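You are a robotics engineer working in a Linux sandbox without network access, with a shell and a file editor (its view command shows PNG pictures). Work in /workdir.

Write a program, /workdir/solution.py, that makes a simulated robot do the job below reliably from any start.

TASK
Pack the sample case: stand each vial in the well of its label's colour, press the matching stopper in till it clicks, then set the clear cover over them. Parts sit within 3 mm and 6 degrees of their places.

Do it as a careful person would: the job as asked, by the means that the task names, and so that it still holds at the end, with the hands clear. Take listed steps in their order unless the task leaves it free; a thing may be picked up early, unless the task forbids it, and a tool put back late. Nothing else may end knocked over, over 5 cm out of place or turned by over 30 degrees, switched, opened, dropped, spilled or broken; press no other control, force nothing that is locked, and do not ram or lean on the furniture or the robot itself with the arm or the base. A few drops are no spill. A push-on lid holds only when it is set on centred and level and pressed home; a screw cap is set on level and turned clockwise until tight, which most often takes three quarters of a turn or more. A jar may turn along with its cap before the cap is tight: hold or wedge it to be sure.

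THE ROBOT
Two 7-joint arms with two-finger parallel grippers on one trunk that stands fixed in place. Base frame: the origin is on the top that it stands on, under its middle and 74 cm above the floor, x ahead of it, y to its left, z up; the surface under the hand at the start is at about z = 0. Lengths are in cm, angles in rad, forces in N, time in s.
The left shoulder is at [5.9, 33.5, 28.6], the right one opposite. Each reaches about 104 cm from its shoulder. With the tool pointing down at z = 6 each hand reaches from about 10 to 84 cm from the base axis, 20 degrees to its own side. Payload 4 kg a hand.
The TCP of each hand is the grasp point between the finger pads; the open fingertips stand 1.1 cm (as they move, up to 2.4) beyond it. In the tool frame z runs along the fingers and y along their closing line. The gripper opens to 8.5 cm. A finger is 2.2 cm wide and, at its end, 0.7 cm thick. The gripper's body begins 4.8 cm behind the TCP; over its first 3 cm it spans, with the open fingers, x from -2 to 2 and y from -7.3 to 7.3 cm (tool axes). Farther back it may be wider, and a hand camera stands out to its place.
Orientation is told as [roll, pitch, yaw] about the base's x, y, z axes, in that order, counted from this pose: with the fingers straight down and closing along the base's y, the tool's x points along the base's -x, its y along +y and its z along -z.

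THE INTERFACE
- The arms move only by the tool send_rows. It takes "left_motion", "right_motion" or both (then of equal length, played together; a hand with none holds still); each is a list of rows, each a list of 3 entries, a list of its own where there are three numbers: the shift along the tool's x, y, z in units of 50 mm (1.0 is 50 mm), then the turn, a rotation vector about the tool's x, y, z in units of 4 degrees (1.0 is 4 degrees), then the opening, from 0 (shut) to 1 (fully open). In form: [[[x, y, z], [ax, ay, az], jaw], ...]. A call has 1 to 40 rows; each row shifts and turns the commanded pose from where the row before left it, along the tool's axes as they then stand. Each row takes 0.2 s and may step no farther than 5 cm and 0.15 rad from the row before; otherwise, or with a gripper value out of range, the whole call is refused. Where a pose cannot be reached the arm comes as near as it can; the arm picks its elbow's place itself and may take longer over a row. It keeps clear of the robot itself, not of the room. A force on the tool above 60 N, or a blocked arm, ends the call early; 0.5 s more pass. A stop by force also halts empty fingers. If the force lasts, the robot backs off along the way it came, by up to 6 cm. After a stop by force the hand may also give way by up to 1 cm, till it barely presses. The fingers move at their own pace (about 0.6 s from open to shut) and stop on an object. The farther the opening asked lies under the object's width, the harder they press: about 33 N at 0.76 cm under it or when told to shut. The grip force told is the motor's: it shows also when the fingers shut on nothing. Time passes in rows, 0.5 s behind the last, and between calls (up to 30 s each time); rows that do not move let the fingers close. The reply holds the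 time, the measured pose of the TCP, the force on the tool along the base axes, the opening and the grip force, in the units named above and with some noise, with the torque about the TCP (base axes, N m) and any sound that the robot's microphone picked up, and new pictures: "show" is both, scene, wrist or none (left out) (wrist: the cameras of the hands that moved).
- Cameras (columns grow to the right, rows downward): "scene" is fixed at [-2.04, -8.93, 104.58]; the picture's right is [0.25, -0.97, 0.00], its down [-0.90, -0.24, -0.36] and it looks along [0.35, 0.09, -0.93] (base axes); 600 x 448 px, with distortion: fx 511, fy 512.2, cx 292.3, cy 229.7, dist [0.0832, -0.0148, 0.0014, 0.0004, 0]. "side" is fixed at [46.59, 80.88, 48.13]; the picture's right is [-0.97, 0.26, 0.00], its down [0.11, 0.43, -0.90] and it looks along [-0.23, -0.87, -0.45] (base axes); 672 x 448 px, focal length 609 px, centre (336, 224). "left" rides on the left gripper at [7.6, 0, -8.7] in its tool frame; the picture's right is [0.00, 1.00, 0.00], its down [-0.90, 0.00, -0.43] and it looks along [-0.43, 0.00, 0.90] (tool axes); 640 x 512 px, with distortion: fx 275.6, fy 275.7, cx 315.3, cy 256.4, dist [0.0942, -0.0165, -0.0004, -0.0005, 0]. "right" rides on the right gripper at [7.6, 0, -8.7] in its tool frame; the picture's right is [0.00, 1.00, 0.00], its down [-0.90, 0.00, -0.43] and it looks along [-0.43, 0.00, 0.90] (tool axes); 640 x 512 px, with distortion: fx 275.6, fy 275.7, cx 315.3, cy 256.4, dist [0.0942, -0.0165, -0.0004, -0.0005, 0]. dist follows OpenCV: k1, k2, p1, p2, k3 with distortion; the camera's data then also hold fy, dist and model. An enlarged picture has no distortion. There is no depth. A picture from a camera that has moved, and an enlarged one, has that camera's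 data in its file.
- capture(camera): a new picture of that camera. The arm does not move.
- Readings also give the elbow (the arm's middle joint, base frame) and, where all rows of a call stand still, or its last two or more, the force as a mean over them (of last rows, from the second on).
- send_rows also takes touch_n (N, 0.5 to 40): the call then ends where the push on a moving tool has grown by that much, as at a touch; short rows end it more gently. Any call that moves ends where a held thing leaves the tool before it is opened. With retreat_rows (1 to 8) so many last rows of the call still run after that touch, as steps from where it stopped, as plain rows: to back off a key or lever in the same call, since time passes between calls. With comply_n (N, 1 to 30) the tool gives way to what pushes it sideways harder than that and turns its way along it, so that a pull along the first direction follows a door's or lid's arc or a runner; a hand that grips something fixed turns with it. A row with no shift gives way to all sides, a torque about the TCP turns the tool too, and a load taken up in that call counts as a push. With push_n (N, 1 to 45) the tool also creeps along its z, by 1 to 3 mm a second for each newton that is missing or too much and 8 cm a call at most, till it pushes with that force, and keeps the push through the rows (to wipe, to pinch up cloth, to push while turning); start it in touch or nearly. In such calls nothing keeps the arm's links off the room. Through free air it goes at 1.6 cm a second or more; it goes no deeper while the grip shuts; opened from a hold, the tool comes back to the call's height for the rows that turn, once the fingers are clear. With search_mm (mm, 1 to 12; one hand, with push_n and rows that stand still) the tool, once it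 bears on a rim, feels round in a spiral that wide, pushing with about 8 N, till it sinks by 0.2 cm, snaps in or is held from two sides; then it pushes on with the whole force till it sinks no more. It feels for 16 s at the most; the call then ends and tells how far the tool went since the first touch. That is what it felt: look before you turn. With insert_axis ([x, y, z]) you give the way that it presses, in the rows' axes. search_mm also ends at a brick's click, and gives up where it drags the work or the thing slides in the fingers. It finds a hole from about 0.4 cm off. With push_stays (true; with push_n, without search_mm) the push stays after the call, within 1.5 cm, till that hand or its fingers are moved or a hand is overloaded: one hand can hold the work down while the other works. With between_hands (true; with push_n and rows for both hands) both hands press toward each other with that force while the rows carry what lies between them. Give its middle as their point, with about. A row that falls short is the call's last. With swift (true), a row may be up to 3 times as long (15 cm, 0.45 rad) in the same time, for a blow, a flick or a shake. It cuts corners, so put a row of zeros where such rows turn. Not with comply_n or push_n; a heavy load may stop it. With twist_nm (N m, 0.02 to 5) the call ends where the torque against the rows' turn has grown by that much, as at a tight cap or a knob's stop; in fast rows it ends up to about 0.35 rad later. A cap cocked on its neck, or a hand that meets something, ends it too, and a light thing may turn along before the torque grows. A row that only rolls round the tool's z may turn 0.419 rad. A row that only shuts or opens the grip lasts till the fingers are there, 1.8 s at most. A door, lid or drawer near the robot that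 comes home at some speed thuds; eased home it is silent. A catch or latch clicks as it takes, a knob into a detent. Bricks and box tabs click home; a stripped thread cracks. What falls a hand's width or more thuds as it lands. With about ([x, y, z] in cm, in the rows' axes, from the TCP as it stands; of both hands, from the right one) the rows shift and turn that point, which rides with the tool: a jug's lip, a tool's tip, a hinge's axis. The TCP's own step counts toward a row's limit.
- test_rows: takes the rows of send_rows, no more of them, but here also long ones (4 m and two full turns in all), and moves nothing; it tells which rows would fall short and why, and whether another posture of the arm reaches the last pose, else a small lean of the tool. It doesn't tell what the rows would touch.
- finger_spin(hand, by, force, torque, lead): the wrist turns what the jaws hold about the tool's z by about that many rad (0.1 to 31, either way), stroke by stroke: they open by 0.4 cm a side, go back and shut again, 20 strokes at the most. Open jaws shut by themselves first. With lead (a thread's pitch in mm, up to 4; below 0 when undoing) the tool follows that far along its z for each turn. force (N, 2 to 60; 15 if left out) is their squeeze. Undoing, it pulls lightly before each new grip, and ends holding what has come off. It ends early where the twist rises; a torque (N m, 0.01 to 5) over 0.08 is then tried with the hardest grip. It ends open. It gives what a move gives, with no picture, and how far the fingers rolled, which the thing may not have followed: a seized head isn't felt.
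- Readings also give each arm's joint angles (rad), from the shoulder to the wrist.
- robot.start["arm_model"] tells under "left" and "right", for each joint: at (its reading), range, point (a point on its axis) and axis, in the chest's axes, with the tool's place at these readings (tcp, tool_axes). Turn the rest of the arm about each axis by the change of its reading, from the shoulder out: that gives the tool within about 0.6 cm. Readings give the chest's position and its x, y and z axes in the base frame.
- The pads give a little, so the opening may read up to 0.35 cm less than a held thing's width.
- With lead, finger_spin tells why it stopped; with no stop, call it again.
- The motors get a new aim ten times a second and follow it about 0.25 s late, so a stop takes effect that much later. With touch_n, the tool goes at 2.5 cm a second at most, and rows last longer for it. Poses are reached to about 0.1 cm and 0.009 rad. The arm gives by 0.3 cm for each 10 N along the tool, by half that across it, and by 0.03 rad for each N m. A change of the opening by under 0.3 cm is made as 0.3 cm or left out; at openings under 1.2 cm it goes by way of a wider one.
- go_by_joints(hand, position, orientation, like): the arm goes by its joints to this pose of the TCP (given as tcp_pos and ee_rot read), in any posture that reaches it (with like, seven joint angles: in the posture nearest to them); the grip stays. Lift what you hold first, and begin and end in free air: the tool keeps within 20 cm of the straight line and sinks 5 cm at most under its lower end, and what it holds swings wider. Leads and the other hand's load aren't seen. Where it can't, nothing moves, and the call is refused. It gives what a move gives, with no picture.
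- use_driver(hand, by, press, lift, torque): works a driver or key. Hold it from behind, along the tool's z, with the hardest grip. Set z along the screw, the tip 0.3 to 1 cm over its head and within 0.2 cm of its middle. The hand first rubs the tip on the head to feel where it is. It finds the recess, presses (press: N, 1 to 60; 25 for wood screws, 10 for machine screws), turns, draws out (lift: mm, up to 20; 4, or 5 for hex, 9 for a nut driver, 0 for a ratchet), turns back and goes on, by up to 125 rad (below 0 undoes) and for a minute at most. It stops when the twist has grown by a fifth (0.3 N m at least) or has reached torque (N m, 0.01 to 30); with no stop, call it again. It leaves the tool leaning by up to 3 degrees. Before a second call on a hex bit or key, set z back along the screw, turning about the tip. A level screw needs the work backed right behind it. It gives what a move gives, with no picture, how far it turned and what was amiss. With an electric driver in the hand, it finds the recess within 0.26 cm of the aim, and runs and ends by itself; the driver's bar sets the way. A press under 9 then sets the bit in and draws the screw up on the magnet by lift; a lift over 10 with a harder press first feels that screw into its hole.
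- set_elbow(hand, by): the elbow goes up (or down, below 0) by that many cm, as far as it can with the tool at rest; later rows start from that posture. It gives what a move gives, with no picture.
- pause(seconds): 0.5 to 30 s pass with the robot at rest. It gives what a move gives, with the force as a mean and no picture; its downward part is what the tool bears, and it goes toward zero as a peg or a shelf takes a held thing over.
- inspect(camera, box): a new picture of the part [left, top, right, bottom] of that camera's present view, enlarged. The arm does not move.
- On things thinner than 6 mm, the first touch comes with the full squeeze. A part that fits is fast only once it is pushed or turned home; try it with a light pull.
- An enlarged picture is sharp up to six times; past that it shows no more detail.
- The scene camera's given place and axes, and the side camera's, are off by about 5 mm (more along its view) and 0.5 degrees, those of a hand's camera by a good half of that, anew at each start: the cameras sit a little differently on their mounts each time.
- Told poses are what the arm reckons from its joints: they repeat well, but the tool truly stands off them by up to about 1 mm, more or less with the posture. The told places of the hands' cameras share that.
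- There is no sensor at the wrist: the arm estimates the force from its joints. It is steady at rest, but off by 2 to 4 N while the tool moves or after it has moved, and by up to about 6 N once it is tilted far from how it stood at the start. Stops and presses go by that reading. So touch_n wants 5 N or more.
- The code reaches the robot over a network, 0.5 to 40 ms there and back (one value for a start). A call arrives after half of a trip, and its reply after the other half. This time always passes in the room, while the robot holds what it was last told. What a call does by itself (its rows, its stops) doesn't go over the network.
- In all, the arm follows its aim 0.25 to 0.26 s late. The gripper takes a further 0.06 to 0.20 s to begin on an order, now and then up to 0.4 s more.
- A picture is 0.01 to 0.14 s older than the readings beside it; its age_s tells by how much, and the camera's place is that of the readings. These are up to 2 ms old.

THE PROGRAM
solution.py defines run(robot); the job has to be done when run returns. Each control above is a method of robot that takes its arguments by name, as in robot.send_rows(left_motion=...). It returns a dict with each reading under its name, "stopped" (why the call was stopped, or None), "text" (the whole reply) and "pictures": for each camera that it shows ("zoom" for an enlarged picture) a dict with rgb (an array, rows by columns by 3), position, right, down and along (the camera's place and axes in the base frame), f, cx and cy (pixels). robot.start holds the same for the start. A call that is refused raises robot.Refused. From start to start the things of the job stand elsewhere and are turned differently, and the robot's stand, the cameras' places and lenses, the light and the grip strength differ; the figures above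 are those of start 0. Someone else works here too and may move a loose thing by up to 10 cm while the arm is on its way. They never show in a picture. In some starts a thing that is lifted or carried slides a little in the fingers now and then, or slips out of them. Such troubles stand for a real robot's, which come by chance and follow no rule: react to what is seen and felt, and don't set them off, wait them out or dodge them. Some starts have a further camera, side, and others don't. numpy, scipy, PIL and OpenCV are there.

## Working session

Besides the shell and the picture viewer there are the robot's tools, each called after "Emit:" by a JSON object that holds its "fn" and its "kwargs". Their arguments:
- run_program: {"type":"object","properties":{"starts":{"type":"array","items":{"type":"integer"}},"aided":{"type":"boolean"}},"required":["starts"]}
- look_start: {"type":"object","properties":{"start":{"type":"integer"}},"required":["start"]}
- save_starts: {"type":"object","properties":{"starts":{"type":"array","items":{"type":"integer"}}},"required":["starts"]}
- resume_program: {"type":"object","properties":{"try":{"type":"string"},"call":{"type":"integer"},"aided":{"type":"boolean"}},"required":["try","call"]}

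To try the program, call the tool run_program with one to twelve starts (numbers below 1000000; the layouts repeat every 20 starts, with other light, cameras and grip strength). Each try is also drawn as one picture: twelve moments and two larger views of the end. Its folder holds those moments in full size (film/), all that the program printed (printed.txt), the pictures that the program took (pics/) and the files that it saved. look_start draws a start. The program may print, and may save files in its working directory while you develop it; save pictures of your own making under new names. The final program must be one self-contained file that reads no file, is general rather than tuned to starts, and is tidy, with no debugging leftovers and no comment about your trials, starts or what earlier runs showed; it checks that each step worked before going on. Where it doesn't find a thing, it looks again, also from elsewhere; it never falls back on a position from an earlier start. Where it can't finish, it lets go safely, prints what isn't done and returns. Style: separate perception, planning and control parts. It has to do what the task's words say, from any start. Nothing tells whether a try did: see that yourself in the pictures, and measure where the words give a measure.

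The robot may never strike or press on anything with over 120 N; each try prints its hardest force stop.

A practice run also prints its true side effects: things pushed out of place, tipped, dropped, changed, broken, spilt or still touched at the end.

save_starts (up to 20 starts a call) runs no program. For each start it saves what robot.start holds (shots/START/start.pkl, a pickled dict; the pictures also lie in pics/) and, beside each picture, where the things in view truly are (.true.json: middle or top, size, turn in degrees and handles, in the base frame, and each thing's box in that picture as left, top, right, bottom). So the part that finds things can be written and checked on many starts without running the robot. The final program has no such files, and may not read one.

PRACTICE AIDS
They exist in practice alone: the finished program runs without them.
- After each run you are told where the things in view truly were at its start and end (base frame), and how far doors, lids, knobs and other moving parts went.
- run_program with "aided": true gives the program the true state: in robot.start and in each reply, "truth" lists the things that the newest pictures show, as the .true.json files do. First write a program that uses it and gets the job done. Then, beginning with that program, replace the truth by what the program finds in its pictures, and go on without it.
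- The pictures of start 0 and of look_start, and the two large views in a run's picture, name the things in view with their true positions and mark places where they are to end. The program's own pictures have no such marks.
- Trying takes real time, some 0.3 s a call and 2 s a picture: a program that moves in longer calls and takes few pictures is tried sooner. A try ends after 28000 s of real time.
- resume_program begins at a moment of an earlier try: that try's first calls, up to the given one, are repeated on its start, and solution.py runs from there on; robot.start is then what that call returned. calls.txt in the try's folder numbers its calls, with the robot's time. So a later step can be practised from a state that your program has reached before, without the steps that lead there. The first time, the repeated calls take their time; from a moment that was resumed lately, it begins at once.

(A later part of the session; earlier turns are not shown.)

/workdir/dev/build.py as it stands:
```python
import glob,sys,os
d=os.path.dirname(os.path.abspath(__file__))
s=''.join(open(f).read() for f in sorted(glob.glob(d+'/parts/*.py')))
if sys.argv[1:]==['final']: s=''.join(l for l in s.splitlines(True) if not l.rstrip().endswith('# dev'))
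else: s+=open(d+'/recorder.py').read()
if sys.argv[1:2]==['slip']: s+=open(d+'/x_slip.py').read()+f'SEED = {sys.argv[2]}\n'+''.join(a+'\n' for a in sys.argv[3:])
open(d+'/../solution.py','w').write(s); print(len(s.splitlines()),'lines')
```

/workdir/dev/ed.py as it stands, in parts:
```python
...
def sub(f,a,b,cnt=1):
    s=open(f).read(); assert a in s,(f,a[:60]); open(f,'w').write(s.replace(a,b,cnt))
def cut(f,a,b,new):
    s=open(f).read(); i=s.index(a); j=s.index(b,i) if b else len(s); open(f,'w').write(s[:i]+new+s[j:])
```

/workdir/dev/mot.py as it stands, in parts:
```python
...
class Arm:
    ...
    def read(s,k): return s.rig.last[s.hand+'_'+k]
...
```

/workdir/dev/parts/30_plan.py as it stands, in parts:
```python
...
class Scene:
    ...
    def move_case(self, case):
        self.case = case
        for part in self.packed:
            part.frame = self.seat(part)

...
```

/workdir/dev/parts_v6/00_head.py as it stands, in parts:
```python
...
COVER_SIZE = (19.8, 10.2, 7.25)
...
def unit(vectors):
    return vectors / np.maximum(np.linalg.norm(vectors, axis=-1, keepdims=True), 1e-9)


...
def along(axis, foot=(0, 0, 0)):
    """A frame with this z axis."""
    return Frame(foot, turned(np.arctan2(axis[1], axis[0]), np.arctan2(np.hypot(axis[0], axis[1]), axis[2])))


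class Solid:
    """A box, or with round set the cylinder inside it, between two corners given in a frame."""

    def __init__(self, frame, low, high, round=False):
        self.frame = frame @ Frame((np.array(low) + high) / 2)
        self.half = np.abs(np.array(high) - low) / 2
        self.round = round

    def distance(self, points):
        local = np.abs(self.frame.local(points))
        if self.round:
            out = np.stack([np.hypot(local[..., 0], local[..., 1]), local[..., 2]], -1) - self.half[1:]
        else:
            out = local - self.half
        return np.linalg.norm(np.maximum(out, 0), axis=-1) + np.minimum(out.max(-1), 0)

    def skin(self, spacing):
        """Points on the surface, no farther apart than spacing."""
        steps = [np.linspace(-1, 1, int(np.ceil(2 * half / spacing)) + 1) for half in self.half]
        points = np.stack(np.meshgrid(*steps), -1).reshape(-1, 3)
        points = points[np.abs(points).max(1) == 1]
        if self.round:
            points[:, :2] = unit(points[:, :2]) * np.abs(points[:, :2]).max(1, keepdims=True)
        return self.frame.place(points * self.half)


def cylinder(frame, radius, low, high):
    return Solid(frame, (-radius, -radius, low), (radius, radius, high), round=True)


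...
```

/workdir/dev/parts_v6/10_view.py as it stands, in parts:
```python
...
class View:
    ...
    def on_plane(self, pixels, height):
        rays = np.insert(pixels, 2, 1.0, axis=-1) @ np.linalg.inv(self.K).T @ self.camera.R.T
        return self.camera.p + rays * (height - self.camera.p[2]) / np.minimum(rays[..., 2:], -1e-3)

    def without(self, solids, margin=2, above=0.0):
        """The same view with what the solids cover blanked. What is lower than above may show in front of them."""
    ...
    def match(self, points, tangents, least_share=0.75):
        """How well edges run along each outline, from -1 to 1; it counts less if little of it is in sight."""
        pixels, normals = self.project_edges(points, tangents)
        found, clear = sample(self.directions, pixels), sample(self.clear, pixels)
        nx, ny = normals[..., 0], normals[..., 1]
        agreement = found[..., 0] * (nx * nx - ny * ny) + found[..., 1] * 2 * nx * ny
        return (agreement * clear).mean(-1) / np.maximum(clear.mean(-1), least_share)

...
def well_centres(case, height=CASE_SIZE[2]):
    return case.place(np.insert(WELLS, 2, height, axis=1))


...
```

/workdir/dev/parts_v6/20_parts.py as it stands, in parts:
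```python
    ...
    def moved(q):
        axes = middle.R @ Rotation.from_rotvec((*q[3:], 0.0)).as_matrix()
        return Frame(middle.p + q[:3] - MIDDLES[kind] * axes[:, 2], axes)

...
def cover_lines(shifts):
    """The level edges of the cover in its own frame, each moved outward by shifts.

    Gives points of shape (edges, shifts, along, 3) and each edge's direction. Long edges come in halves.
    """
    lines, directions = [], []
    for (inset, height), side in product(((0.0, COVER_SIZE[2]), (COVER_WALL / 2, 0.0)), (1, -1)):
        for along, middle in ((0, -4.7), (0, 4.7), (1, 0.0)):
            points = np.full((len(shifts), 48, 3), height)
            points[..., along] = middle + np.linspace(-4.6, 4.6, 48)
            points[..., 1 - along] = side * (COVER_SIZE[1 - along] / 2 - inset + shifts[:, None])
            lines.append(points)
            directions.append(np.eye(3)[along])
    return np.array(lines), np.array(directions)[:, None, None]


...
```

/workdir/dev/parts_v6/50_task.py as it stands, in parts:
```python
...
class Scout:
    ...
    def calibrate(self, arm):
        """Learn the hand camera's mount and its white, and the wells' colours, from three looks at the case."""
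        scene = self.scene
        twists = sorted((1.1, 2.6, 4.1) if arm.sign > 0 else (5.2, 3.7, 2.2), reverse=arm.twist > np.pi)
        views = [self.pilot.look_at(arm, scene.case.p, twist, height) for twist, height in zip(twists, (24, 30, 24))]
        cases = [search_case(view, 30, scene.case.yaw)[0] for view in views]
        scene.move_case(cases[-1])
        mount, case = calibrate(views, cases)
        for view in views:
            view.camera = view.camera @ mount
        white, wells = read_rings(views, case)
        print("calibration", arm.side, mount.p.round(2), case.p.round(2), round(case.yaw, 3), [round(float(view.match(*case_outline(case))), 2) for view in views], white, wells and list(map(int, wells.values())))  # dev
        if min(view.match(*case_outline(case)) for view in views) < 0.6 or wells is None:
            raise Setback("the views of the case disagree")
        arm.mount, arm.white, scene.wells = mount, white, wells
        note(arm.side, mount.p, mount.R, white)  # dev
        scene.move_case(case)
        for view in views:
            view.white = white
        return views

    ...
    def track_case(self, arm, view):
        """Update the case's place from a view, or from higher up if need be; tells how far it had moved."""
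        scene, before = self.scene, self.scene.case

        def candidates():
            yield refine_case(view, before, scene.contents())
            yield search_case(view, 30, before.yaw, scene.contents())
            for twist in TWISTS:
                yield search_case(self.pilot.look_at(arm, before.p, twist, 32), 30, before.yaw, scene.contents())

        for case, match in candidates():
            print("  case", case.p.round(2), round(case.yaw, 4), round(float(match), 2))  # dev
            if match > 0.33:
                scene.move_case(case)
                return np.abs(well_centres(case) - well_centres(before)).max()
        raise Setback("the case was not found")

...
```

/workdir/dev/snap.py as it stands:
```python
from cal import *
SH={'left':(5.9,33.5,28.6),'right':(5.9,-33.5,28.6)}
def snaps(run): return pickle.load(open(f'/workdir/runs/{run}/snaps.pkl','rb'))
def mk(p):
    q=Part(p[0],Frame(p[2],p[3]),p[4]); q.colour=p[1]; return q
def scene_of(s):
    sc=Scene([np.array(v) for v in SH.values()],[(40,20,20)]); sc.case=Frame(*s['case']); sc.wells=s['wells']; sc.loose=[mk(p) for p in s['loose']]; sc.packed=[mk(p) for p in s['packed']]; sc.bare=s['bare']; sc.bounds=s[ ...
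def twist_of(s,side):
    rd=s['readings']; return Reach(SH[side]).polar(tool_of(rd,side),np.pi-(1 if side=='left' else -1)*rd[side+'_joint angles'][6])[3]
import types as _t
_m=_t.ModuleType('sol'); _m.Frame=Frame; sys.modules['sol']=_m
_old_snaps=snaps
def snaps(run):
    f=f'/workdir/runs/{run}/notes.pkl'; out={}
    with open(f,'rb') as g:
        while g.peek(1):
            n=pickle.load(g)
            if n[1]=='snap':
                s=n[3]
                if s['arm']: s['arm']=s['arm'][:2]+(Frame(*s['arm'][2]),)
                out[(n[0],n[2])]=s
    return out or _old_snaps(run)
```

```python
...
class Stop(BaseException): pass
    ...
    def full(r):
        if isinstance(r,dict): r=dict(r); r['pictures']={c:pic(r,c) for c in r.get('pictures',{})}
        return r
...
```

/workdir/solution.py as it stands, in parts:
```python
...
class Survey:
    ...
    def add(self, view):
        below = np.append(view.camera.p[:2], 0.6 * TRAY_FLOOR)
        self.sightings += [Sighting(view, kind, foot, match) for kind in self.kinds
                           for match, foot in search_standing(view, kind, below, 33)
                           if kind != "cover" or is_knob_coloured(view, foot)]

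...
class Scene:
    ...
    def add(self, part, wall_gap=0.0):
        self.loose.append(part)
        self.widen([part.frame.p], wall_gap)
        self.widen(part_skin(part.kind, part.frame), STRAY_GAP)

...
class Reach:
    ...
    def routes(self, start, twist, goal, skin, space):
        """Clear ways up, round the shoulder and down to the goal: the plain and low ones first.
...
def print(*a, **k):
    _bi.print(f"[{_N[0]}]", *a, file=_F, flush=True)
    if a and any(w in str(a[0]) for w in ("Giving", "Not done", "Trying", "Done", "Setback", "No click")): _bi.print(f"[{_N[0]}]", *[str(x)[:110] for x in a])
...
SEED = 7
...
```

```bash
cd /workdir; cat dev/parts/10_view.py; python3 dev/build.py final; awk 'length>120' solution.py | wc -l; python3 - <<'E'
import ast,re,collections
src=open('/workdir/solution.py').read(); t=ast.parse(src)
names=collections.Counter()
for n in ast.walk(t):
    if isinstance(n,ast.Name) and isinstance(n.ctx,ast.Load): names[n.id]+=1
    if isinstance(n,ast.Attribute) and isinstance(n.ctx,ast.Load): names[n.attr]+=1
defs=set()
for n in ast.walk(t):
    if isinstance(n,(ast.FunctionDef,ast.ClassDef)): defs.add(n.name)
    if isinstance(n,ast.Name) and isinstance(n.ctx,ast.Store): defs.add(n.id)
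    if isinstance(n,ast.Attribute) and isinstance(n.ctx,ast.Store): defs.add(n.attr)
    if isinstance(n,ast.alias): defs.add((n.asname or n.name).split('.')[0])
print('unused:',sorted(d for d in defs if not names[d]))
for f in ast.walk(t):
    if isinstance(f,ast.FunctionDef):
        loads={n.id for n in ast.walk(f) if isinstance(n,ast.Name) and isinstance(n.ctx,ast.Load)}
        st={n.id for n in ast.walk(f) if isinstance(n,ast.Name) and isinstance(n.ctx,ast.Store)}|{a.arg for a in f.args.args}
        u=st-loads-{'_','self'}
        if u: print(f.name,u)
E
```

```text
# ======================================================================================
# Perception: parts are found by matching their outlines to a picture's edges
# ======================================================================================

def sample(image, pixels):
    """The image's values at pixels of shape (..., 2); zero outside of it."""
    flat = np.ascontiguousarray(pixels, np.float32).reshape(-1, 2)
    width = 1024
    padded = np.resize(flat, (len(flat) // width + 1, width, 2))
    values = cv2.remap(image, padded, None, cv2.INTER_LINEAR)
    return values.reshape(-1, *image.shape[2:])[:len(flat)].reshape(pixels.shape[:-1] + image.shape[2:])


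class View:
    """One picture without lens distortion, with its camera's frame and its edges."""

    def __init__(self, picture, scale=1.0):
        self.K = np.array([[picture["f"], 0, picture["cx"]],
                           [0, picture.get("fy", picture["f"]), picture["cy"]], [0, 0, 1.0]])
        self.K = np.array([[scale, 0, (scale - 1) / 2], [0, scale, (scale - 1) / 2], [0, 0, 1]]) @ self.K
        self.camera = Frame(picture["position"], np.array([picture[k] for k in ("right", "down", "along")]).T)
        self.rgb = cv2.resize(np.float32(picture["rgb"]), None, fx=scale, fy=scale, interpolation=cv2.INTER_AREA)
        self.clear = np.ones(self.rgb.shape[:2], np.float32)
        if picture.get("dist") is not None:
            self.rgb, self.clear = (cv2.undistort(image, self.K, np.array(picture["dist"], float))
                                    for image in (self.rgb, self.clear))
        self.clear = cv2.erode((self.clear > 0.99).astype(np.float32), np.ones((5, 5)), borderValue=0)
        self.white = np.full(3, 200.0)
        self._find_edges()

    def _find_edges(self):
        """Gradients of each colour channel, and the edges' direction as a doubled angle."""
        tone = cv2.GaussianBlur(np.sqrt(self.rgb + 4), (0, 0), 0.7)
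        self.gx, self.gy = (cv2.Sobel(tone, cv2.CV_32F, dx, 1 - dx, scale=1 / 8) for dx in (1, 0))
        xx, yy, xy = (self.gx ** 2).sum(2), (self.gy ** 2).sum(2), (self.gx * self.gy).sum(2)
        self.grain = max(float(np.sqrt(np.median(xx + yy))), 0.01)
        field = np.dstack([xx - yy, 2 * xy, xx + yy])
        field = cv2.GaussianBlur(field, (0, 0), 0.6)
        self.directions = field[..., :2] / (field[..., 2:] + (2.5 * self.grain) ** 2)
        light = np.dstack([self.gx.sum(2), self.gy.sum(2)])
        self.faint_edges = light / (np.linalg.norm(light, axis=2, keepdims=True) + 2 * self.grain)

    def project(self, points):
        q = self.camera.local(points) @ self.K.T
        return np.where(q[..., 2:] > 1, q[..., :2] / np.maximum(q[..., 2:], 1), -1e3)

    def project_edges(self, points, tangents):
        """Pixels and unit normals of points on curves."""
        pixels = self.project(points)
        step = tangents @ (self.camera.R @ self.K.T)
        along = unit(step[..., :2] - pixels * step[..., 2:])
        return pixels, np.stack([-along[..., 1], along[..., 0]], -1)

    def on_plane(self, pixels, height):
        rays = np.insert(pixels, 2, 1.0, axis=-1) @ np.linalg.inv(self.K).T @ self.camera.R.T
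        return self.camera.p + rays * (height - self.camera.p[2]) / np.minimum(rays[..., 2:], -1e-3)

    def without(self, solids, margin=2, above=0.0):
        """The same view with what the solids cover blanked. What is lower than above may show in front of them."""
        covered = np.zeros(self.clear.shape, np.uint8)
        for solid in solids:
            points = np.maximum(solid.skin(max(solid.half.max() / 4, 0.5)), (-np.inf, -np.inf, above))
            q = self.camera.local(points) @ self.K.T
            q = q[q[:, 2] > 0.5]
            if len(q) > 2:
                pixels = np.clip(q[:, :2] / q[:, 2:], -2e4, 2e4)
                cv2.fillConvexPoly(covered, cv2.convexHull(np.round(pixels).astype(np.int32)), 1)
        view = copy(self)
        view.clear = self.clear * (cv2.dilate(covered, np.ones((2 * margin + 1,) * 2, np.uint8)) == 0)
        return view

    def sees(self, points):
        return sample(self.clear, self.project(points)) > 0.5

    def match(self, points, tangents, least_share=0.75):
        """How well edges run along each outline, from -1 to 1; it counts less if little of it is in sight."""
        pixels, normals = self.project_edges(points, tangents)
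        found, clear = sample(self.directions, pixels), sample(self.clear, pixels)
        nx, ny = normals[..., 0], normals[..., 1]
        agreement = found[..., 0] * (nx * nx - ny * ny) + found[..., 1] * 2 * nx * ny
        return (agreement * clear).mean(-1) / np.maximum(clear.mean(-1), least_share)

    def nearest_edges(self, pixels, normals, reach):
        """For each pixel, the distance along its normal to the best edge within reach, and a weight."""
        offsets = np.linspace(-reach, reach, 2 * int(max(2 * reach, 4)) + 1)
        line = pixels[:, None] + offsets[:, None] * normals[:, None]
        gx, gy = sample(self.gx, line), sample(self.gy, line)
        nx, ny = normals[:, 0, None, None], normals[:, 1, None, None]
        across = np.linalg.norm(gx * nx + gy * ny, axis=-1)
        along = np.linalg.norm(gy * nx - gx * ny, axis=-1)
        left, middle, right = across[:, :-2], across[:, 1:-1], across[:, 2:]
        peaks = (middle >= left) & (middle > right) & (middle > 1.5 * along[:, 1:-1])
        peaks &= sample(self.clear, line[:, 1:-1]) > 0.99
        best = np.argmax(peaks * np.sqrt(middle) * np.exp(-(offsets[1:-1] / reach) ** 2), axis=1)
        left, middle, right, found = (a[np.arange(len(best)), best] for a in (left, middle, right, peaks))
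        between = 0.5 * (left - right) / np.minimum(left - 2 * middle + right, -1e-9)
        distance = offsets[best + 1] + found * between * (offsets[1] - offsets[0])
        return distance, found * middle ** 2 / (middle ** 2 + (3 * self.grain) ** 2)

    def is_bare(self, places, radius):
        """Whether the surface round each place shows no edge."""
        strength = cv2.dilate(np.sqrt((self.gx ** 2 + self.gy ** 2).sum(2)), np.ones((5, 5)))
        pixels = self.project(level_circles(places, np.linspace(0.5, radius, 4), 40)[0])
        return ((sample(strength, pixels) < 0.45) & (sample(self.clear, pixels) > 0.99)).all(-1)

    def colour(self, points):
        """The typical colour at the points that are in sight, as a share of white."""
        seen = self.sees(points)
        if seen.mean() < 0.3:
            return None
        return np.median(sample(self.rgb, self.project(points[seen])), axis=0) / self.white


def fit(outlines, start, spread, reaches=(4.0, 2.5, 1.5)):
    """Move parameters till the outlines lie on edges.

    outlines(parameters) lists (view, points, tangents); spread tells how far each parameter
    is expected to lie from its start; reaches are the pixel distances searched, round by round.
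    """
    start, spread = np.array(start, float), np.array(spread, float)

    def pixels_at(scaled):
        return np.concatenate([view.project(points) for view, points, _ in outlines(start + scaled * spread)])

    scaled, nudges = np.zeros(len(start)), np.eye(len(start))
    for reach in np.repeat(reaches, 2):
        found = []
        for view, points, tangents in outlines(start + scaled * spread):
            pixels, normals = view.project_edges(points, tangents)
            found.append((pixels, normals, *view.nearest_edges(pixels, normals, reach)))
        pixels, normals, miss, trust = (np.concatenate(column) for column in zip(*found))
        slope = np.stack([((pixels_at(scaled + 0.01 * n) - pixels) * normals).sum(1) / 0.01 for n in nudges], 1)
        step = np.zeros(len(start))
        for _ in range(4):
            weight = trust / (1 + ((miss - slope @ step) / (reach / 3)) ** 2) ** 2 / (reach / 1.5) ** 2
            step = np.linalg.solve(slope.T @ (slope * weight[:, None]) + nudges, slope.T @ (weight * miss) - scaled)
        scaled += step
    return start + scaled * spread


def circle(centres, radius, u, v, angles):
    """Points and tangents at these angles of circles in the planes of u and v."""
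    cos, sin = np.cos(angles)[..., None], np.sin(angles)[..., None]
    u, v = u[..., None, :], v[..., None, :]
    points = centres[..., None, :] + radius * (cos * u + sin * v)
    return points, np.broadcast_to(cos * v - sin * u, points.shape)


def joined(curves):
    return tuple(np.concatenate(column, axis=-2) for column in zip(*curves))


def full_turn(count):
    return (np.arange(count) + 0.5) * 2 * np.pi / count


def level_circles(centres, radii, count):
    return joined([circle(centres, radius, *np.eye(3)[:2], full_turn(count)) for radius in radii])


def ground_grid(view, centre, height, spacing, reach):
    """A level grid round centre, and which of its points are in sight and within reach of it."""
    steps = np.arange(-reach, reach, spacing)
    x, y = np.meshgrid(centre[0] + steps, centre[1] + steps, indexing="ij")
    grid = np.dstack([x, y, np.full(x.shape, height)])
    return grid, view.sees(grid) & (np.hypot(steps[:, None], steps) < reach)


def match_many(view, outline, places):
    """The match of outline(places), worked out in portions."""
    portions = np.array_split(places, len(places) // 4000 + 1)
    return np.concatenate([view.match(*outline(portion)) for portion in portions if len(portion)] + [[]])


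# -------------------------------------------------------------------------------------- the case

def case_frame(x, y, yaw):
    return Frame((x, y, 0), turned(yaw))


def well_centres(case, height=CASE_SIZE[2]):
    return case.place(np.insert(WELLS, 2, height, axis=1))


def flat(outline):
    return tuple(a.reshape(-1, 3) for a in outline)


def case_outline(case):
    return flat(level_circles(well_centres(case), RING_RADII[1:], 32))


def stopper_tops(contents):
    return np.array([frame.place(STOPPER_HEIGHT * UP) for kind, frame in contents if kind == "stopper"]).reshape(-1, 3)


def refine_case(view, case, contents=()):
    """Fit the case by its rings and its stoppers' tops; gives it and its match.

    contents lists the kind of each packed part and its frame in the case.
    """
    rings = view.without([solid for kind, frame in contents for solid in part_solids(kind, case @ frame)], 1)
    tops = stopper_tops(contents)

    def outlines(q):
        marks = [(rings, *case_outline(case_frame(*q)))]
        if len(tops):
            marks.append((view, *flat(level_circles(case_frame(*q).place(tops), (TOP_RADIUS,), 32))))
        return marks

    found = fit(outlines, (*case.p[:2], case.yaw), (1.0, 1.0, 0.1))
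    agreement, in_sight = np.sum([(seen.match(points, tangents, least_share=1.0) * len(points), seen.sees(points).sum())
                                  for seen, points, tangents in outlines(found)], axis=0)
    return case_frame(*found), agreement / max(in_sight, 50)


def search_case(view, reach, yaw_near=0.0, contents=()):
    """The best place for the case within reach of the camera, and its match."""
    spacing = 0.25
    marks = [(CASE_SIZE[2], RING_RADII, WELLS)]
    marks += [(tops[0, 2], (TOP_RADIUS,), tops[:, :2]) for tops in [stopper_tops(contents)] if len(tops)]
    maps = []
    for height, radii, places in marks:
        grid, seen = ground_grid(view, view.camera.p, height, spacing, reach)
        scores = np.zeros(seen.shape, np.float32)
        scores[seen] = match_many(view, lambda centres: level_circles(centres, radii, 12), grid[seen])
        maps.append((cv2.GaussianBlur(np.maximum(scores, 0) ** 2 - 0.04 * seen, (0, 0), 0.7), places))
    best = (-1.0, None)
    for yaw in yaw_near + np.arange(-np.pi / 2, np.pi / 2, 0.03):
        total = sum(np.roll(scores, -shift, axis=(0, 1)) for scores, places in maps
                    for shift in np.round(places @ turned(yaw)[:2, :2].T / spacing).astype(int))
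        if total.max() > best[0]:
            best = (total.max(), case_frame(*grid.reshape(-1, 3)[total.argmax(), :2], yaw))
    return refine_case(view, best[1], contents)


def ring_colours(view, case):
    return [view.colour(level_circles(centre, (1.55, 1.8), 16)[0]) for centre in well_centres(case)]


def mount_error(numbers):
    """A camera's true frame in its told frame, from a shift and a rotation vector."""
    return Frame(numbers[:3], Rotation.from_rotvec(numbers[3:]).as_matrix())


def calibrate(views, cases):
    """Find a hand camera's mount error and the case together, from where each view puts the case."""
    def as_told(view, q):
        return view.camera @ (view.camera @ mount_error(q[3:])).inverse()

    def misses(q):
        return np.concatenate([q[3:] / spread[3:]] + [
            np.ravel(view.project(as_told(view, q).place(well_centres(case_frame(*q[:3]))))
                     - view.project(well_centres(case))) for view, case in zip(views, cases)])

    def outlines(q):
        points, tangents = case_outline(case_frame(*q[:3]))
        return [(view, as_told(view, q).place(points), tangents) for view in views]

    spread = np.array((1.0, 1.0, 0.1) + (0.3,) * 3 + (0.005,) * 3)
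    rough = least_squares(misses, (*cases[0].p[:2], cases[0].yaw) + (0,) * 6).x
    found = fit(outlines, rough, spread, (4.0, 3.0, 2.0, 1.5))
    return mount_error(found[3:]), case_frame(*found[:3])

2089 lines
0
unused: ['_', '__init__', '__matmul__', '__str__', 'on_plane', 'run']
```

```bash
cd /workdir; python3 - <<'E'
import glob,re,os
import numpy as np
num=lambda s:[float(x) for x in re.findall(r'-?\d+\.?\d*',s)]
for d in sorted(glob.glob('runs/*')):
    f=d+'/log.txt'
    if not os.path.exists(f): continue
    L=open(f).read().splitlines()
    cs=[num(l)[1:3] for l in L if re.match(r'\[\d+\]\s+case \[',l)]
    mv=[l[:60] for l in L if 'not where it was' in l]
    sl=[l[:7] for l in L if 'left the tool' in l]
    if cs: print(os.path.basename(d),np.ptp(np.array(cs),axis=0).round(1),[m.replace('Setback: the ','').replace(' is not where it was.','') for m in mv],len(sl))
E
grep -n "track_case" dev/parts/*.py
```

```text
007_start0 [0.2 0.1] ['[322] SETBACK the case is not where it was None None [33.89 '] 0
007_start1 [0.2 0.2] [] 0
007_start15 [0.2 0.2] ['[486] SETBACK the black vial is not where it was None None [', '[573] SETBACK the black vial is not where it was None None ['] 0
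008_start12 [0.1 0.1] ['[244] yellow stopper'] 0
008_start15 [0.1 0.1] ['[261] black stopper'] 0
008_start2 [0.1 0.2] ['[324] orange stopper', '[340] orange stopper', '[356] orange stopper', '[368] orange stopper', '[380] orange stopper'] 1
008_start3 [0.1 0.1] [] 0
008_start4 [0.1 0.1] [] 0
008_start9 [0.2 0.2] [] 0
009_start10 [0.1 0.2] [] 0
009_start11 [0.2 0.2] [] 0
009_start13 [0.1 0.3] ['[213] white stopper'] 0
009_start14 [0.2 0.2] ['[310] white stopper'] 1
009_start16 [0.1 0.1] [] 0
009_start17 [0.1 0.1] [] 2
009_start2 [0.1 0.2] [] 0
009_start5 [0.1 0.1] ['[300] white stopper'] 2
009_start6 [0.1 0.2] [] 0
009_start7 [0.2 0.1] [] 1
009_start8 [0.1 0.1] [] 1
009_start9 [0.1 0.1] ['[305] orange stopper'] 0
011_start10 [0.1 0.1] [] 0
011_start17 [0.1 0.1] [] 0
011_start2 [0.1 0.2] [] 0
011_start5 [0.1 0.1] [] 0
011_start7 [0.2 0.1] [] 0
011_start8 [0.2 0.2] [] 0
012_start0 [0.2 0.1] [] 0
012_start1 [0.2 0.2] [] 0
012_start12 [0.1 0.1] [] 0
012_start15 [0.8 0.9] ['[1061] purple vial'] 1
012_start3 [0.1 0.1] ['[417] black stopper'] 0
012_start4 [0.1 0.1] [] 0
014_start0 [0.2 0.2] ['[349] orange stopper'] 0
014_start1 [0.2 0.2] [] 0
014_start12 [0.2 0.1] [] 0
014_start18 [0.1 0.1] ['[464] white stopper'] 0
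014_start19 [0.1 0.1] ['[458] green stopper'] 0
014_start4 [0.1 0.1] ['[478] black stopper'] 0
015_start41 [0.1 0.2] [] 0
015_start42 [0.2 0.2] [] 0
015_start49 [0.1 0.2] [] 1
015_start55 [0.1 0.1] [] 0
015_start56 [0.1 0.1] [] 0
015_start58 [0.2 0.1] [] 0
016_start62 [0.1 0.1] [] 1
016_start69 [0.1 0.1] [] 0
016_start72 [0.2 0.1] [] 0
016_start75 [0.2 0.2] [] 0
016_start76 [0.2 0.1] ['[271] yellow stopper'] 0
016_start78 [0.1 0.2] [] 0
017_start61 [0.1 0.1] ['[469] blue stopper'] 0
017_start63 [0.1 0.1] ['[433] green stopper'] 1
017_start82 [0.1 0.1] [] 1
017_start89 [0.1 0.1] ['[372] black stopper'] 0
017_start92 [0.1 0.2] [] 0
017_start98 [0.1 0.3] ['[272] white stopper'] 0
018_start61 [0.1 0.2] [] 1
018_start64 [0.1 0.1] [] 0
018_start70 [0.1 0.2] [] 1
018_start89 [0.1 0.2] ['[347] purple stopper'] 0
018_start95 [0.1 0.2] [] 0
018_start96 [0.1 0.1] [] 0
019_start25 [0. 0.] [] 1
019_start33 [0.1 0.1] ['[371] orange stopper'] 0
019_start47 [0.2 0.1] [] 1
019_start51 [0.1 0.1] [] 0
019_start64 [0.1 0.1] ['[207] white vial'] 0
019_start84 [0.1 0.2] [] 0
dev/parts/50_task.py:193:    def track_case(self, arm, view):
dev/parts/50_task.py:218:            self.track_case(arm, view)
dev/parts/50_task.py:343:            self.scout.track_case(arm, view)
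```

```bash
cd /workdir/dev; python3 - <<'E'
from ed import *
cut(V,"    def on_plane(self, pixels, height):","    def without(self","")
sub(V,"""    flat = np.ascontiguousarray(pixels, np.float32).reshape(-1, 2)
    width = 1024
    padded = np.resize(flat, (len(flat) // width + 1, width, 2))
    values = cv2.remap(image, padded, None, cv2.INTER_LINEAR)
    return values.reshape(-1, *image.shape[2:])[:len(flat)].reshape(pixels.shape[:-1] + image.shape[2:])
""","""    listed = np.ascontiguousarray(pixels, np.float32).reshape(-1, 2)
    width = 1024
    padded = np.resize(listed, (len(listed) // width + 1, width, 2))
    values = cv2.remap(image, padded, None, cv2.INTER_LINEAR)
    return values.reshape(-1, *image.shape[2:])[:len(listed)].reshape(pixels.shape[:-1] + image.shape[2:])
""")
sub(V,"""        along = unit(step[..., :2] - pixels * step[..., 2:])
        return pixels, np.stack([-along[..., 1], along[..., 0]], -1)
""","""        course = unit(step[..., :2] - pixels * step[..., 2:])
        return pixels, np.stack([-course[..., 1], course[..., 0]], -1)
""")
sub(V,"        along = np.linalg.norm(gy * nx - gx * ny, axis=-1)","        lengthwise = np.linalg.norm(gy * nx - gx * ny, axis=-1)")
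sub(V,"1.5 * along[:, 1:-1])","1.5 * lengthwise[:, 1:-1])")
sub(P,"""        for along, middle in ((0, -4.7), (0, 4.7), (1, 0.0)):
            points = np.full((len(shifts), 48, 3), height)
            points[..., along] = middle + np.linspace(-4.6, 4.6, 48)
            points[..., 1 - along] = side * (COVER_SIZE[1 - along] / 2 - inset + shifts[:, None])
            lines.append(points)
            directions.append(np.eye(3)[along])
""","""        for axis, middle in ((0, -4.7), (0, 4.7), (1, 0.0)):
            points = np.full((len(shifts), 48, 3), height)
            points[..., axis] = middle + np.linspace(-4.6, 4.6, 48)
            points[..., 1 - axis] = side * (COVER_SIZE[1 - axis] / 2 - inset + shifts[:, None])
            lines.append(points)
            directions.append(np.eye(3)[axis])
""")
sub(P,"Gives points of shape (edges, shifts, along, 3)","Gives points of shape (edges, shifts, samples, 3)")
sub(H,"""    \"\"\"A box, or with round set the cylinder inside it, between two corners given in a frame.\"\"\"

    def __init__(self, frame, low, high, round=False):""","""    \"\"\"A box, or if rounded the cylinder inside it, between two corners given in a frame.\"\"\"

    def __init__(self, frame, low, high, rounded=False):""")
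sub(H,"self.round = round","self.rounded = rounded")
s=open(H).read().replace("if self.round:","if self.rounded:").replace("round=True","rounded=True"); open(H,'w').write(s)
sub(T,"from a view, or from higher up if need be; tells how far it had moved.","from a view, or from higher up if need be.")
sub(T,"""                scene.move_case(case)
                return np.abs(well_centres(case) - well_centres(before)).max()
""","""                return scene.move_case(case)
""")
sub(T,"                return scene.move_case(case)\n","                scene.move_case(case)\n                return\n")
E
cat ed.py; grep -n "\.round\b[^(]" parts/*.py; grep -n "on_plane" *.py parts/*.py | head; sed -n '/def sees(/,+3p;/def without/,+2p' parts/10_view.py; sed -n '/def project_edges/,+10p' parts/10_view.py
```

```text
D='/workdir/dev/parts/'
H,V,P,L,C,T=[D+n for n in ('00_head.py','10_view.py','20_parts.py','30_plan.py','40_control.py','50_task.py')]
def sub(f,a,b,cnt=1):
    s=open(f).read(); assert a in s,(f,a[:60]); open(f,'w').write(s.replace(a,b,cnt))
def cut(f,a,b,new):
    s=open(f).read(); i=s.index(a); j=s.index(b,i) if b else len(s); open(f,'w').write(s[:i]+new+s[j:])
    def without(self, solids, margin=2, above=0.0):
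        """The same view with what the solids cover blanked. What is lower than above may show in front of them."""
        covered = np.zeros(self.clear.shape, np.uint8)
    def sees(self, points):
        return sample(self.clear, self.project(points)) > 0.5

    def match(self, points, tangents, least_share=0.75):
    def project_edges(self, points, tangents):
        """Pixels and unit normals of points on curves."""
        pixels = self.project(points)
        step = tangents @ (self.camera.R @ self.K.T)
        course = unit(step[..., :2] - pixels * step[..., 2:])
        return pixels, np.stack([-course[..., 1], course[..., 0]], -1)

    def without(self, solids, margin=2, above=0.0):
        """The same view with what the solids cover blanked. What is lower than above may show in front of them."""
        covered = np.zeros(self.clear.shape, np.uint8)
        for solid in solids:
```

```bash
cd /workdir
python3 dev/build.py; python3 -c "import ast;ast.parse(open('solution.py').read())"; cd dev; timeout 300 python3 t_stuck.py 019_start25 150 left | sed -n 9,17p
```

```text
2154 lines
opening 8.53
0.17835555320696983 3.0 [ 0.231 37.087 28.     4.042  0.   ]
12
yellow vial [-0.03 24.08 12.74  4.22 -0.15] 11
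orange vial [-0.22 31.27 12.74  4.06  0.  ] 9
blue vial [-0.04 36.4  12.77  4.06  0.  ] 9
green vial [ 0.05 31.74 12.52  4.13  0.  ] 10
red vial [ 0.29 26.8  12.71  4.07 -0.15] 12
black vial [-0.49 52.22 12.48  4.68  0.  ] 5
```

Emit:
{"fn": "run_program", "kwargs": {"starts": [25,22,28,30,37,39], "aided": true}}

```text
start 25: the program ran to its end; ended at 486 s after 348 calls; force stops 0; side effects: none; picture: runs/020_start25/film.png
truly, at the start (base frame, cm): sample case middle [34.1, -1.6, 1.6], turned -176.0 degrees; black vial middle [41.0, 24.0, 3.2], turned 123.0 degrees; yellow vial middle [27.5, 28.6, 3.2], turned -88.0 degrees; green vial middle [37.6, 35.1, 3.2], turned 2.0 degrees; red vial middle [29.9, 36.6, 3.2], turned -173.0 degrees; purple vial middle [30.7, 17.2, 3.2], turned -5.0 degrees; orange vial middle [36.4, 26.8, 3.2], turned -73.0 degrees; white vial middle [41.6, 16.2, 3.2], turned -141.0 degrees; blue vial middle [42.2, 32.0, 3.2], turned -25.0 degrees; case cover middle [39.6, -32.1, 5.0], turned -85.0 degrees; black stopper middle [25.3, -38.6, 1.4], turned -99.0 degrees; yellow stopper middle [30.5, -41.3, 1.4], turned -85.0 degrees; green stopper middle [29.2, -24.5, 1.4], turned -85.0 degrees; red stopper middle [29.6, -30.1, 1.4], turned -85.0 degrees; purple stopper middle [11.7, -20.7, 1.0], turned -121.0 degrees; orange stopper middle [23.5, -45.2, 1.4], turned 31.0 degrees
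truly, at the end (base frame, cm): sample case middle [34.2, -1.6, 1.6], turned -176.0 degrees; black vial middle [41.2, -3.3, 4.0], turned 12.0 degrees; yellow vial middle [36.6, -3.6, 4.0], turned -138.0 degrees; green vial middle [32.1, -4.1, 4.0], turned -48.0 degrees; red vial middle [27.5, -4.4, 4.0], turned 118.0 degrees; purple vial middle [40.9, 1.2, 4.0], turned -85.0 degrees; orange vial middle [36.3, 1.0, 4.0], turned -132.0 degrees; white vial middle [31.7, 0.6, 4.0], turned -118.0 degrees; blue vial middle [27.1, 0.2, 4.0], turned 16.0 degrees; case cover middle [34.2, -1.6, 5.8], turned 4.0 degrees; black stopper middle [41.2, -3.3, 6.9], turned 71.0 degrees; yellow stopper middle [36.6, -3.6, 6.9], turned 94.0 degrees; green stopper middle [32.1, -4.1, 6.9], turned -36.0 degrees; red stopper middle [27.5, -4.4, 6.9], turned 104.0 degrees; purple stopper middle [40.9, 1.2, 6.9], turned 169.0 degrees; orange stopper middle [36.3, 1.0, 6.9], turned 92.0 degrees
[348] Done: the case is packed and covered.
real 560 calls 348

start 22: the program ran to its end; ended at 470 s after 342 calls; force stops 0; side effects: none; picture: runs/020_start22/film.png
truly, at the start (base frame, cm): sample case middle [31.2, -4.1, 1.6], turned -61.0 degrees; black vial middle [45.0, 25.7, 3.2], turned -126.0 degrees; yellow vial middle [39.0, 25.2, 3.2], turned -27.0 degrees; green vial middle [37.2, 13.6, 3.2], turned -68.0 degrees; red vial middle [33.7, 32.1, 3.2], turned -100.0 degrees; purple vial middle [37.8, 18.8, 3.2], turned -41.0 degrees; orange vial middle [48.6, 21.2, 3.2], turned 102.0 degrees; white vial middle [47.7, 31.0, 3.2], turned 39.0 degrees; blue vial middle [32.8, 14.9, 3.2], turned -96.0 degrees; case cover middle [42.5, -32.5, 5.0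], turned -90.0 degrees; black stopper middle [28.7, -37.2, 1.4], turned 77.0 degrees; yellow stopper middle [34.9, -43.8, 1.4], turned 178.0 degrees; green stopper middle [33.5, -21.0, 1.4], turned 11.0 degrees; red stopper middle [32.7, -29.7, 1.4], turned -90.0 degrees; purple stopper middle [17.3, -23.5, 1.0], turned 26.0 degrees; orange stopper middle [9.2, -40.7, 1.0], turned -111.0 degrees
truly, at the end (base frame, cm): sample case middle [31.2, -4.1, 1.6], turned -61.0 degrees; black vial middle [30.0, 3.1, 4.0], turned 124.0 degrees; yellow vial middle [32.2, -1.0, 4.0], turned -127.0 degrees; green vial middle [34.4, -4.9, 4.0], turned -89.0 degrees; red vial middle [36.6, -9.1, 4.0], turned -160.0 degrees; purple vial middle [25.9, 0.8, 4.0], turned -111.0 degrees; orange vial middle [28.2, -3.2, 4.0], turned 123.0 degrees; white vial middle [30.3, -7.2, 4.0], turned 62.0 degrees; blue vial middle [32.5, -11.3, 4.0], turned -35.0 degrees; case cover middle [31.3, -4.0, 5.8], turned -61.0 degrees; black stopper middle [30.0, 3.1, 6.9], turned -34.0 degrees; yellow stopper middle [32.2, -1.0, 6.9], turned -111.0 degrees; green stopper middle [34.4, -4.9, 6.9], turned 31.0 degrees; red stopper middle [36.6, -9.1, 6.9], turned 0.0 degrees; purple stopper middle [25.9, 0.8, 6.9], turned 36.0 degrees; orange stopper middle [28.2, -3.2, 6.9], turned -80.0 degrees
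[342] Done: the case is packed and covered.
real 546 calls 342

start 28: the program ran to its end; ended at 511 s after 366 calls; force stops 0; side effects: none; picture: runs/020_start28/film.png
truly, at the start (base frame, cm): sample case middle [40.4, -1.2, 1.6], turned -18.0 degrees; black vial middle [50.9, 33.9, 3.2], turned 93.0 degrees; yellow vial middle [32.1, 20.9, 3.2], turned -61.0 degrees; green vial middle [38.3, 21.8, 3.2], turned 76.0 degrees; red vial middle [48.5, 30.1, 3.2], turned -95.0 degrees; purple vial middle [46.8, 15.8, 3.2], turned 75.0 degrees; orange vial middle [44.1, 30.4, 3.2], turned 121.0 degrees; white vial middle [43.9, 22.4, 3.2], turned 77.0 degrees; blue vial middle [38.6, 36.7, 3.2], turned 100.0 degrees; case cover middle [42.5, -32.5, 5.0], turned -90.0 degrees; black stopper middle [27.9, -47.1, 1.0], turned -82.0 degrees; yellow stopper middle [32.7, -42.2, 1.4], turned 22.0 degrees; green stopper middle [32.7, -24.1, 1.4], turned -90.0 degrees; red stopper middle [32.7, -29.7, 1.4], turned -90.0 degrees; purple stopper middle [25.7, -18.0, 1.0], turned -4.0 degrees; orange stopper middle [19.2, -38.8, 1.0], turned -177.0 degrees
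truly, at the end (base frame, cm): sample case middle [40.4, -1.2, 1.6], turned -18.0 degrees; black vial middle [34.5, 3.0, 4.0], turned -25.0 degrees; yellow vial middle [38.9, 1.7, 4.0], turned -50.0 degrees; green vial middle [43.3, 0.3, 4.0], turned -43.0 degrees; red vial middle [47.7, -1.2, 4.0], turned 175.0 degrees; purple vial middle [33.2, -1.3, 4.0], turned 160.0 degrees; orange vial middle [37.5, -2.7, 4.0], turned 162.0 degrees; white vial middle [41.9, -4.2, 4.0], turned 48.0 degrees; blue vial middle [46.3, -5.6, 4.0], turned -60.0 degrees; case cover middle [40.4, -1.1, 5.8], turned -18.0 degrees; black stopper middle [34.5, 3.0, 6.9], turned -54.0 degrees; yellow stopper middle [38.9, 1.7, 6.9], turned 91.0 degrees; green stopper middle [43.3, 0.3, 6.9], turned -149.0 degrees; red stopper middle [47.7, -1.2, 6.9], turned 110.0 degrees; purple stopper middle [33.2, -1.3, 6.9], turned 16.0 degrees; orange stopper middle [37.5, -2.7, 6.9], turned -86.0 degrees
[366] Done: the case is packed and covered.
real 573 calls 366

start 30: the program ran to its end; ended at 538 s after 373 calls; force stops 0; side effects: none; picture: runs/020_start30/film.png
truly, at the start (base frame, cm): sample case middle [38.9, -8.0, 1.6], turned 169.0 degrees; black vial middle [44.3, 9.6, 3.2], turned -42.0 degrees; yellow vial middle [39.9, 10.0, 3.2], turned -86.0 degrees; green vial middle [34.5, 11.2, 3.2], turned -118.0 degrees; red vial middle [50.6, 23.6, 3.2], turned -86.0 degrees; purple vial middle [42.1, 15.1, 3.2], turned 166.0 degrees; orange vial middle [36.9, 25.6, 3.2], turned 35.0 degrees; white vial middle [34.2, 20.1, 3.2], turned -7.0 degrees; blue vial middle [50.5, 14.7, 3.2], turned -101.0 degrees; case cover middle [45.7, -36.0, 5.0],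 turned -90.0 degrees; black stopper middle [14.9, -44.9, 1.0], turned -123.0 degrees; yellow stopper middle [35.5, -45.4, 1.4], turned -160.0 degrees; green stopper middle [35.8, -27.7, 1.4], turned -90.0 degrees; red stopper middle [34.9, -33.7, 1.4], turned -145.0 degrees; purple stopper middle [20.6, -23.6, 1.0], turned -102.0 degrees; orange stopper middle [14.6, -32.4, 1.0], turned -31.0 degrees
truly, at the end (base frame, cm): sample case middle [38.9, -8.0, 1.6], turned 170.0 degrees; black vial middle [45.3, -11.4, 4.0], turned -172.0 degrees; yellow vial middle [40.7, -10.6, 4.0], turned -107.0 degrees; green vial middle [36.2, -9.8, 4.0], turned -37.0 degrees; red vial middle [31.7, -9.0, 4.0], turned -16.0 degrees; purple vial middle [46.1, -7.0, 4.0], turned -3.0 degrees; orange vial middle [41.6, -6.2, 4.0], turned -45.0 degrees; white vial middle [37.0, -5.2, 4.0], turned -87.0 degrees; blue vial middle [32.5, -4.5, 4.0], turned -131.0 degrees; case cover middle [38.9, -7.9, 5.8], turned -10.0 degrees; black stopper middle [45.3, -11.4, 6.9], turned -5.0 degrees; yellow stopper middle [40.7, -10.6, 6.9], turned -61.0 degrees; green stopper middle [36.2, -9.8, 6.9], turned 21.0 degrees; red stopper middle [31.7, -9.0, 6.9], turned -104.0 degrees; purple stopper middle [46.1, -7.0, 6.9], turned 168.0 degrees; orange stopper middle [41.6, -6.2, 6.9], turned -81.0 degrees
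[281] Setback: the black stopper is not where it was.
[373] Done: the case is packed and covered.
real 609 calls 373

start 37: the program ran to its end; ended at 550 s after 396 calls; force stops 0; side effects: none; picture: runs/020_start37/film.png
truly, at the start (base frame, cm): sample case middle [34.6, -4.2, 1.6], turned -40.0 degrees; black vial middle [42.0, 28.7, 3.2], turned 130.0 degrees; yellow vial middle [49.9, 29.7, 3.2], turned -137.0 degrees; green vial middle [50.3, 23.4, 3.2], turned -123.0 degrees; red vial middle [36.7, 21.7, 3.2], turned 40.0 degrees; purple vial middle [47.9, 12.8, 3.2], turned -49.0 degrees; orange vial middle [39.1, 15.7, 3.2], turned -113.0 degrees; white vial middle [50.4, 34.5, 3.2], turned -31.0 degrees; blue vial middle [37.8, 34.2, 3.2], turned -108.0 degrees; case cover middle [46.2, -38.2, 5.0], turned -94.0 degrees; black stopper middle [12.5, -42.2, 1.0], turned -24.0 degrees; yellow stopper middle [35.8, -45.9, 1.4], turned -94.0 degrees; green stopper middle [36.2, -28.4, 1.4], turned 50.0 degrees; red stopper middle [36.6, -34.7, 1.4], turned -94.0 degrees; purple stopper middle [17.3, -19.3, 1.0], turned 0.0 degrees; orange stopper middle [15.0, -28.7, 1.0], turned -71.0 degrees
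truly, at the end (base frame, cm): sample case middle [34.1, -3.5, 1.6], turned -39.0 degrees; black vial middle [30.3, 2.7, 4.0], turned 52.0 degrees; yellow vial middle [33.9, -0.2, 4.0], turned -157.0 degrees; green vial middle [37.4, -3.2, 4.0], turned 99.0 degrees; red vial middle [41.0, -6.1, 4.0], turned -73.0 degrees; purple vial middle [27.4, -1.0, 4.0], turned -69.0 degrees; orange vial middle [31.0, -3.9, 4.0], turned -73.0 degrees; white vial middle [34.5, -6.6, 4.0], turned -2.0 degrees; blue vial middle [38.1, -9.6, 4.0], turned -18.0 degrees; case cover middle [34.2, -3.5, 5.8], turned -39.0 degrees; black stopper middle [30.3, 2.7, 6.9], turned -44.0 degrees; yellow stopper middle [33.9, -0.2, 6.9], turned -115.0 degrees; green stopper middle [37.4, -3.2, 6.9], turned -10.0 degrees; red stopper middle [41.0, -6.1, 6.9], turned -64.0 degrees; purple stopper middle [27.4, -1.0, 6.9], turned 10.0 degrees; orange stopper middle [31.0, -3.9, 6.9], turned -101.0 degrees
[371] Setback: the right arm was stopped on its way.
[396] Done: the case is packed and covered.
real 613 calls 396

start 39: the program ran to its end; ended at 508 s after 360 calls; force stops 0; side effects: none; picture: runs/020_start39/film.png
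truly, at the start (base frame, cm): sample case middle [25.9, 5.3, 1.6], turned 26.0 degrees; black vial middle [41.0, 33.9, 3.2], turned 62.0 degrees; yellow vial middle [40.1, 44.9, 3.2], turned 39.0 degrees; green vial middle [43.6, 29.5, 3.2], turned 138.0 degrees; red vial middle [29.5, 23.4, 3.2], turned 116.0 degrees; purple vial middle [40.9, 39.8, 3.2], turned -104.0 degrees; orange vial middle [38.9, 24.0, 3.2], turned 46.0 degrees; white vial middle [31.9, 32.4, 3.2], turned 124.0 degrees; blue vial middle [33.5, 41.9, 3.2], turned 179.0 degrees; case cover middle [37.5, -22.5, 5.0], turned -90.0 degrees; black stopper middle [25.3, -25.8, 1.4], turned -180.0 degrees; yellow stopper middle [26.4, -33.8, 1.4], turned 1.0 degrees; green stopper middle [27.7, -14.1, 1.4], turned -90.0 degrees; red stopper middle [27.7, -19.7, 1.4], turned -90.0 degrees; purple stopper middle [7.7, -21.2, 1.0], turned -136.0 degrees; orange stopper middle [13.4, -19.4, 1.0], turned 17.0 degrees
truly, at the end (base frame, cm): sample case middle [25.9, 5.3, 1.6], turned 26.0 degrees; black vial middle [18.8, 4.4, 4.0], turned 122.0 degrees; yellow vial middle [22.9, 6.4, 4.0], turned -41.0 degrees; green vial middle [27.0, 8.3, 4.0], turned -22.0 degrees; red vial middle [31.1, 10.4, 4.0], turned -54.0 degrees; purple vial middle [20.7, 0.2, 4.0], turned -73.0 degrees; orange vial middle [24.9, 2.2, 4.0], turned 16.0 degrees; white vial middle [29.0, 4.3, 4.0], turned 64.0 degrees; blue vial middle [33.2, 6.3, 4.0], turned 109.0 degrees; case cover middle [26.0, 5.4, 5.8], turned 26.0 degrees; black stopper middle [18.8, 4.4, 6.9], turned -160.0 degrees; yellow stopper middle [22.9, 6.4, 6.9], turned 11.0 degrees; green stopper middle [27.0, 8.3, 6.9], turned -170.0 degrees;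 red stopper middle [31.1, 10.4, 6.9], turned -50.0 degrees; purple stopper middle [20.7, 0.2, 6.9], turned 165.0 degrees; orange stopper middle [24.9, 2.2, 6.9], turned 27.0 degrees
[360] Done: the case is packed and covered.
real 573 calls 360
```

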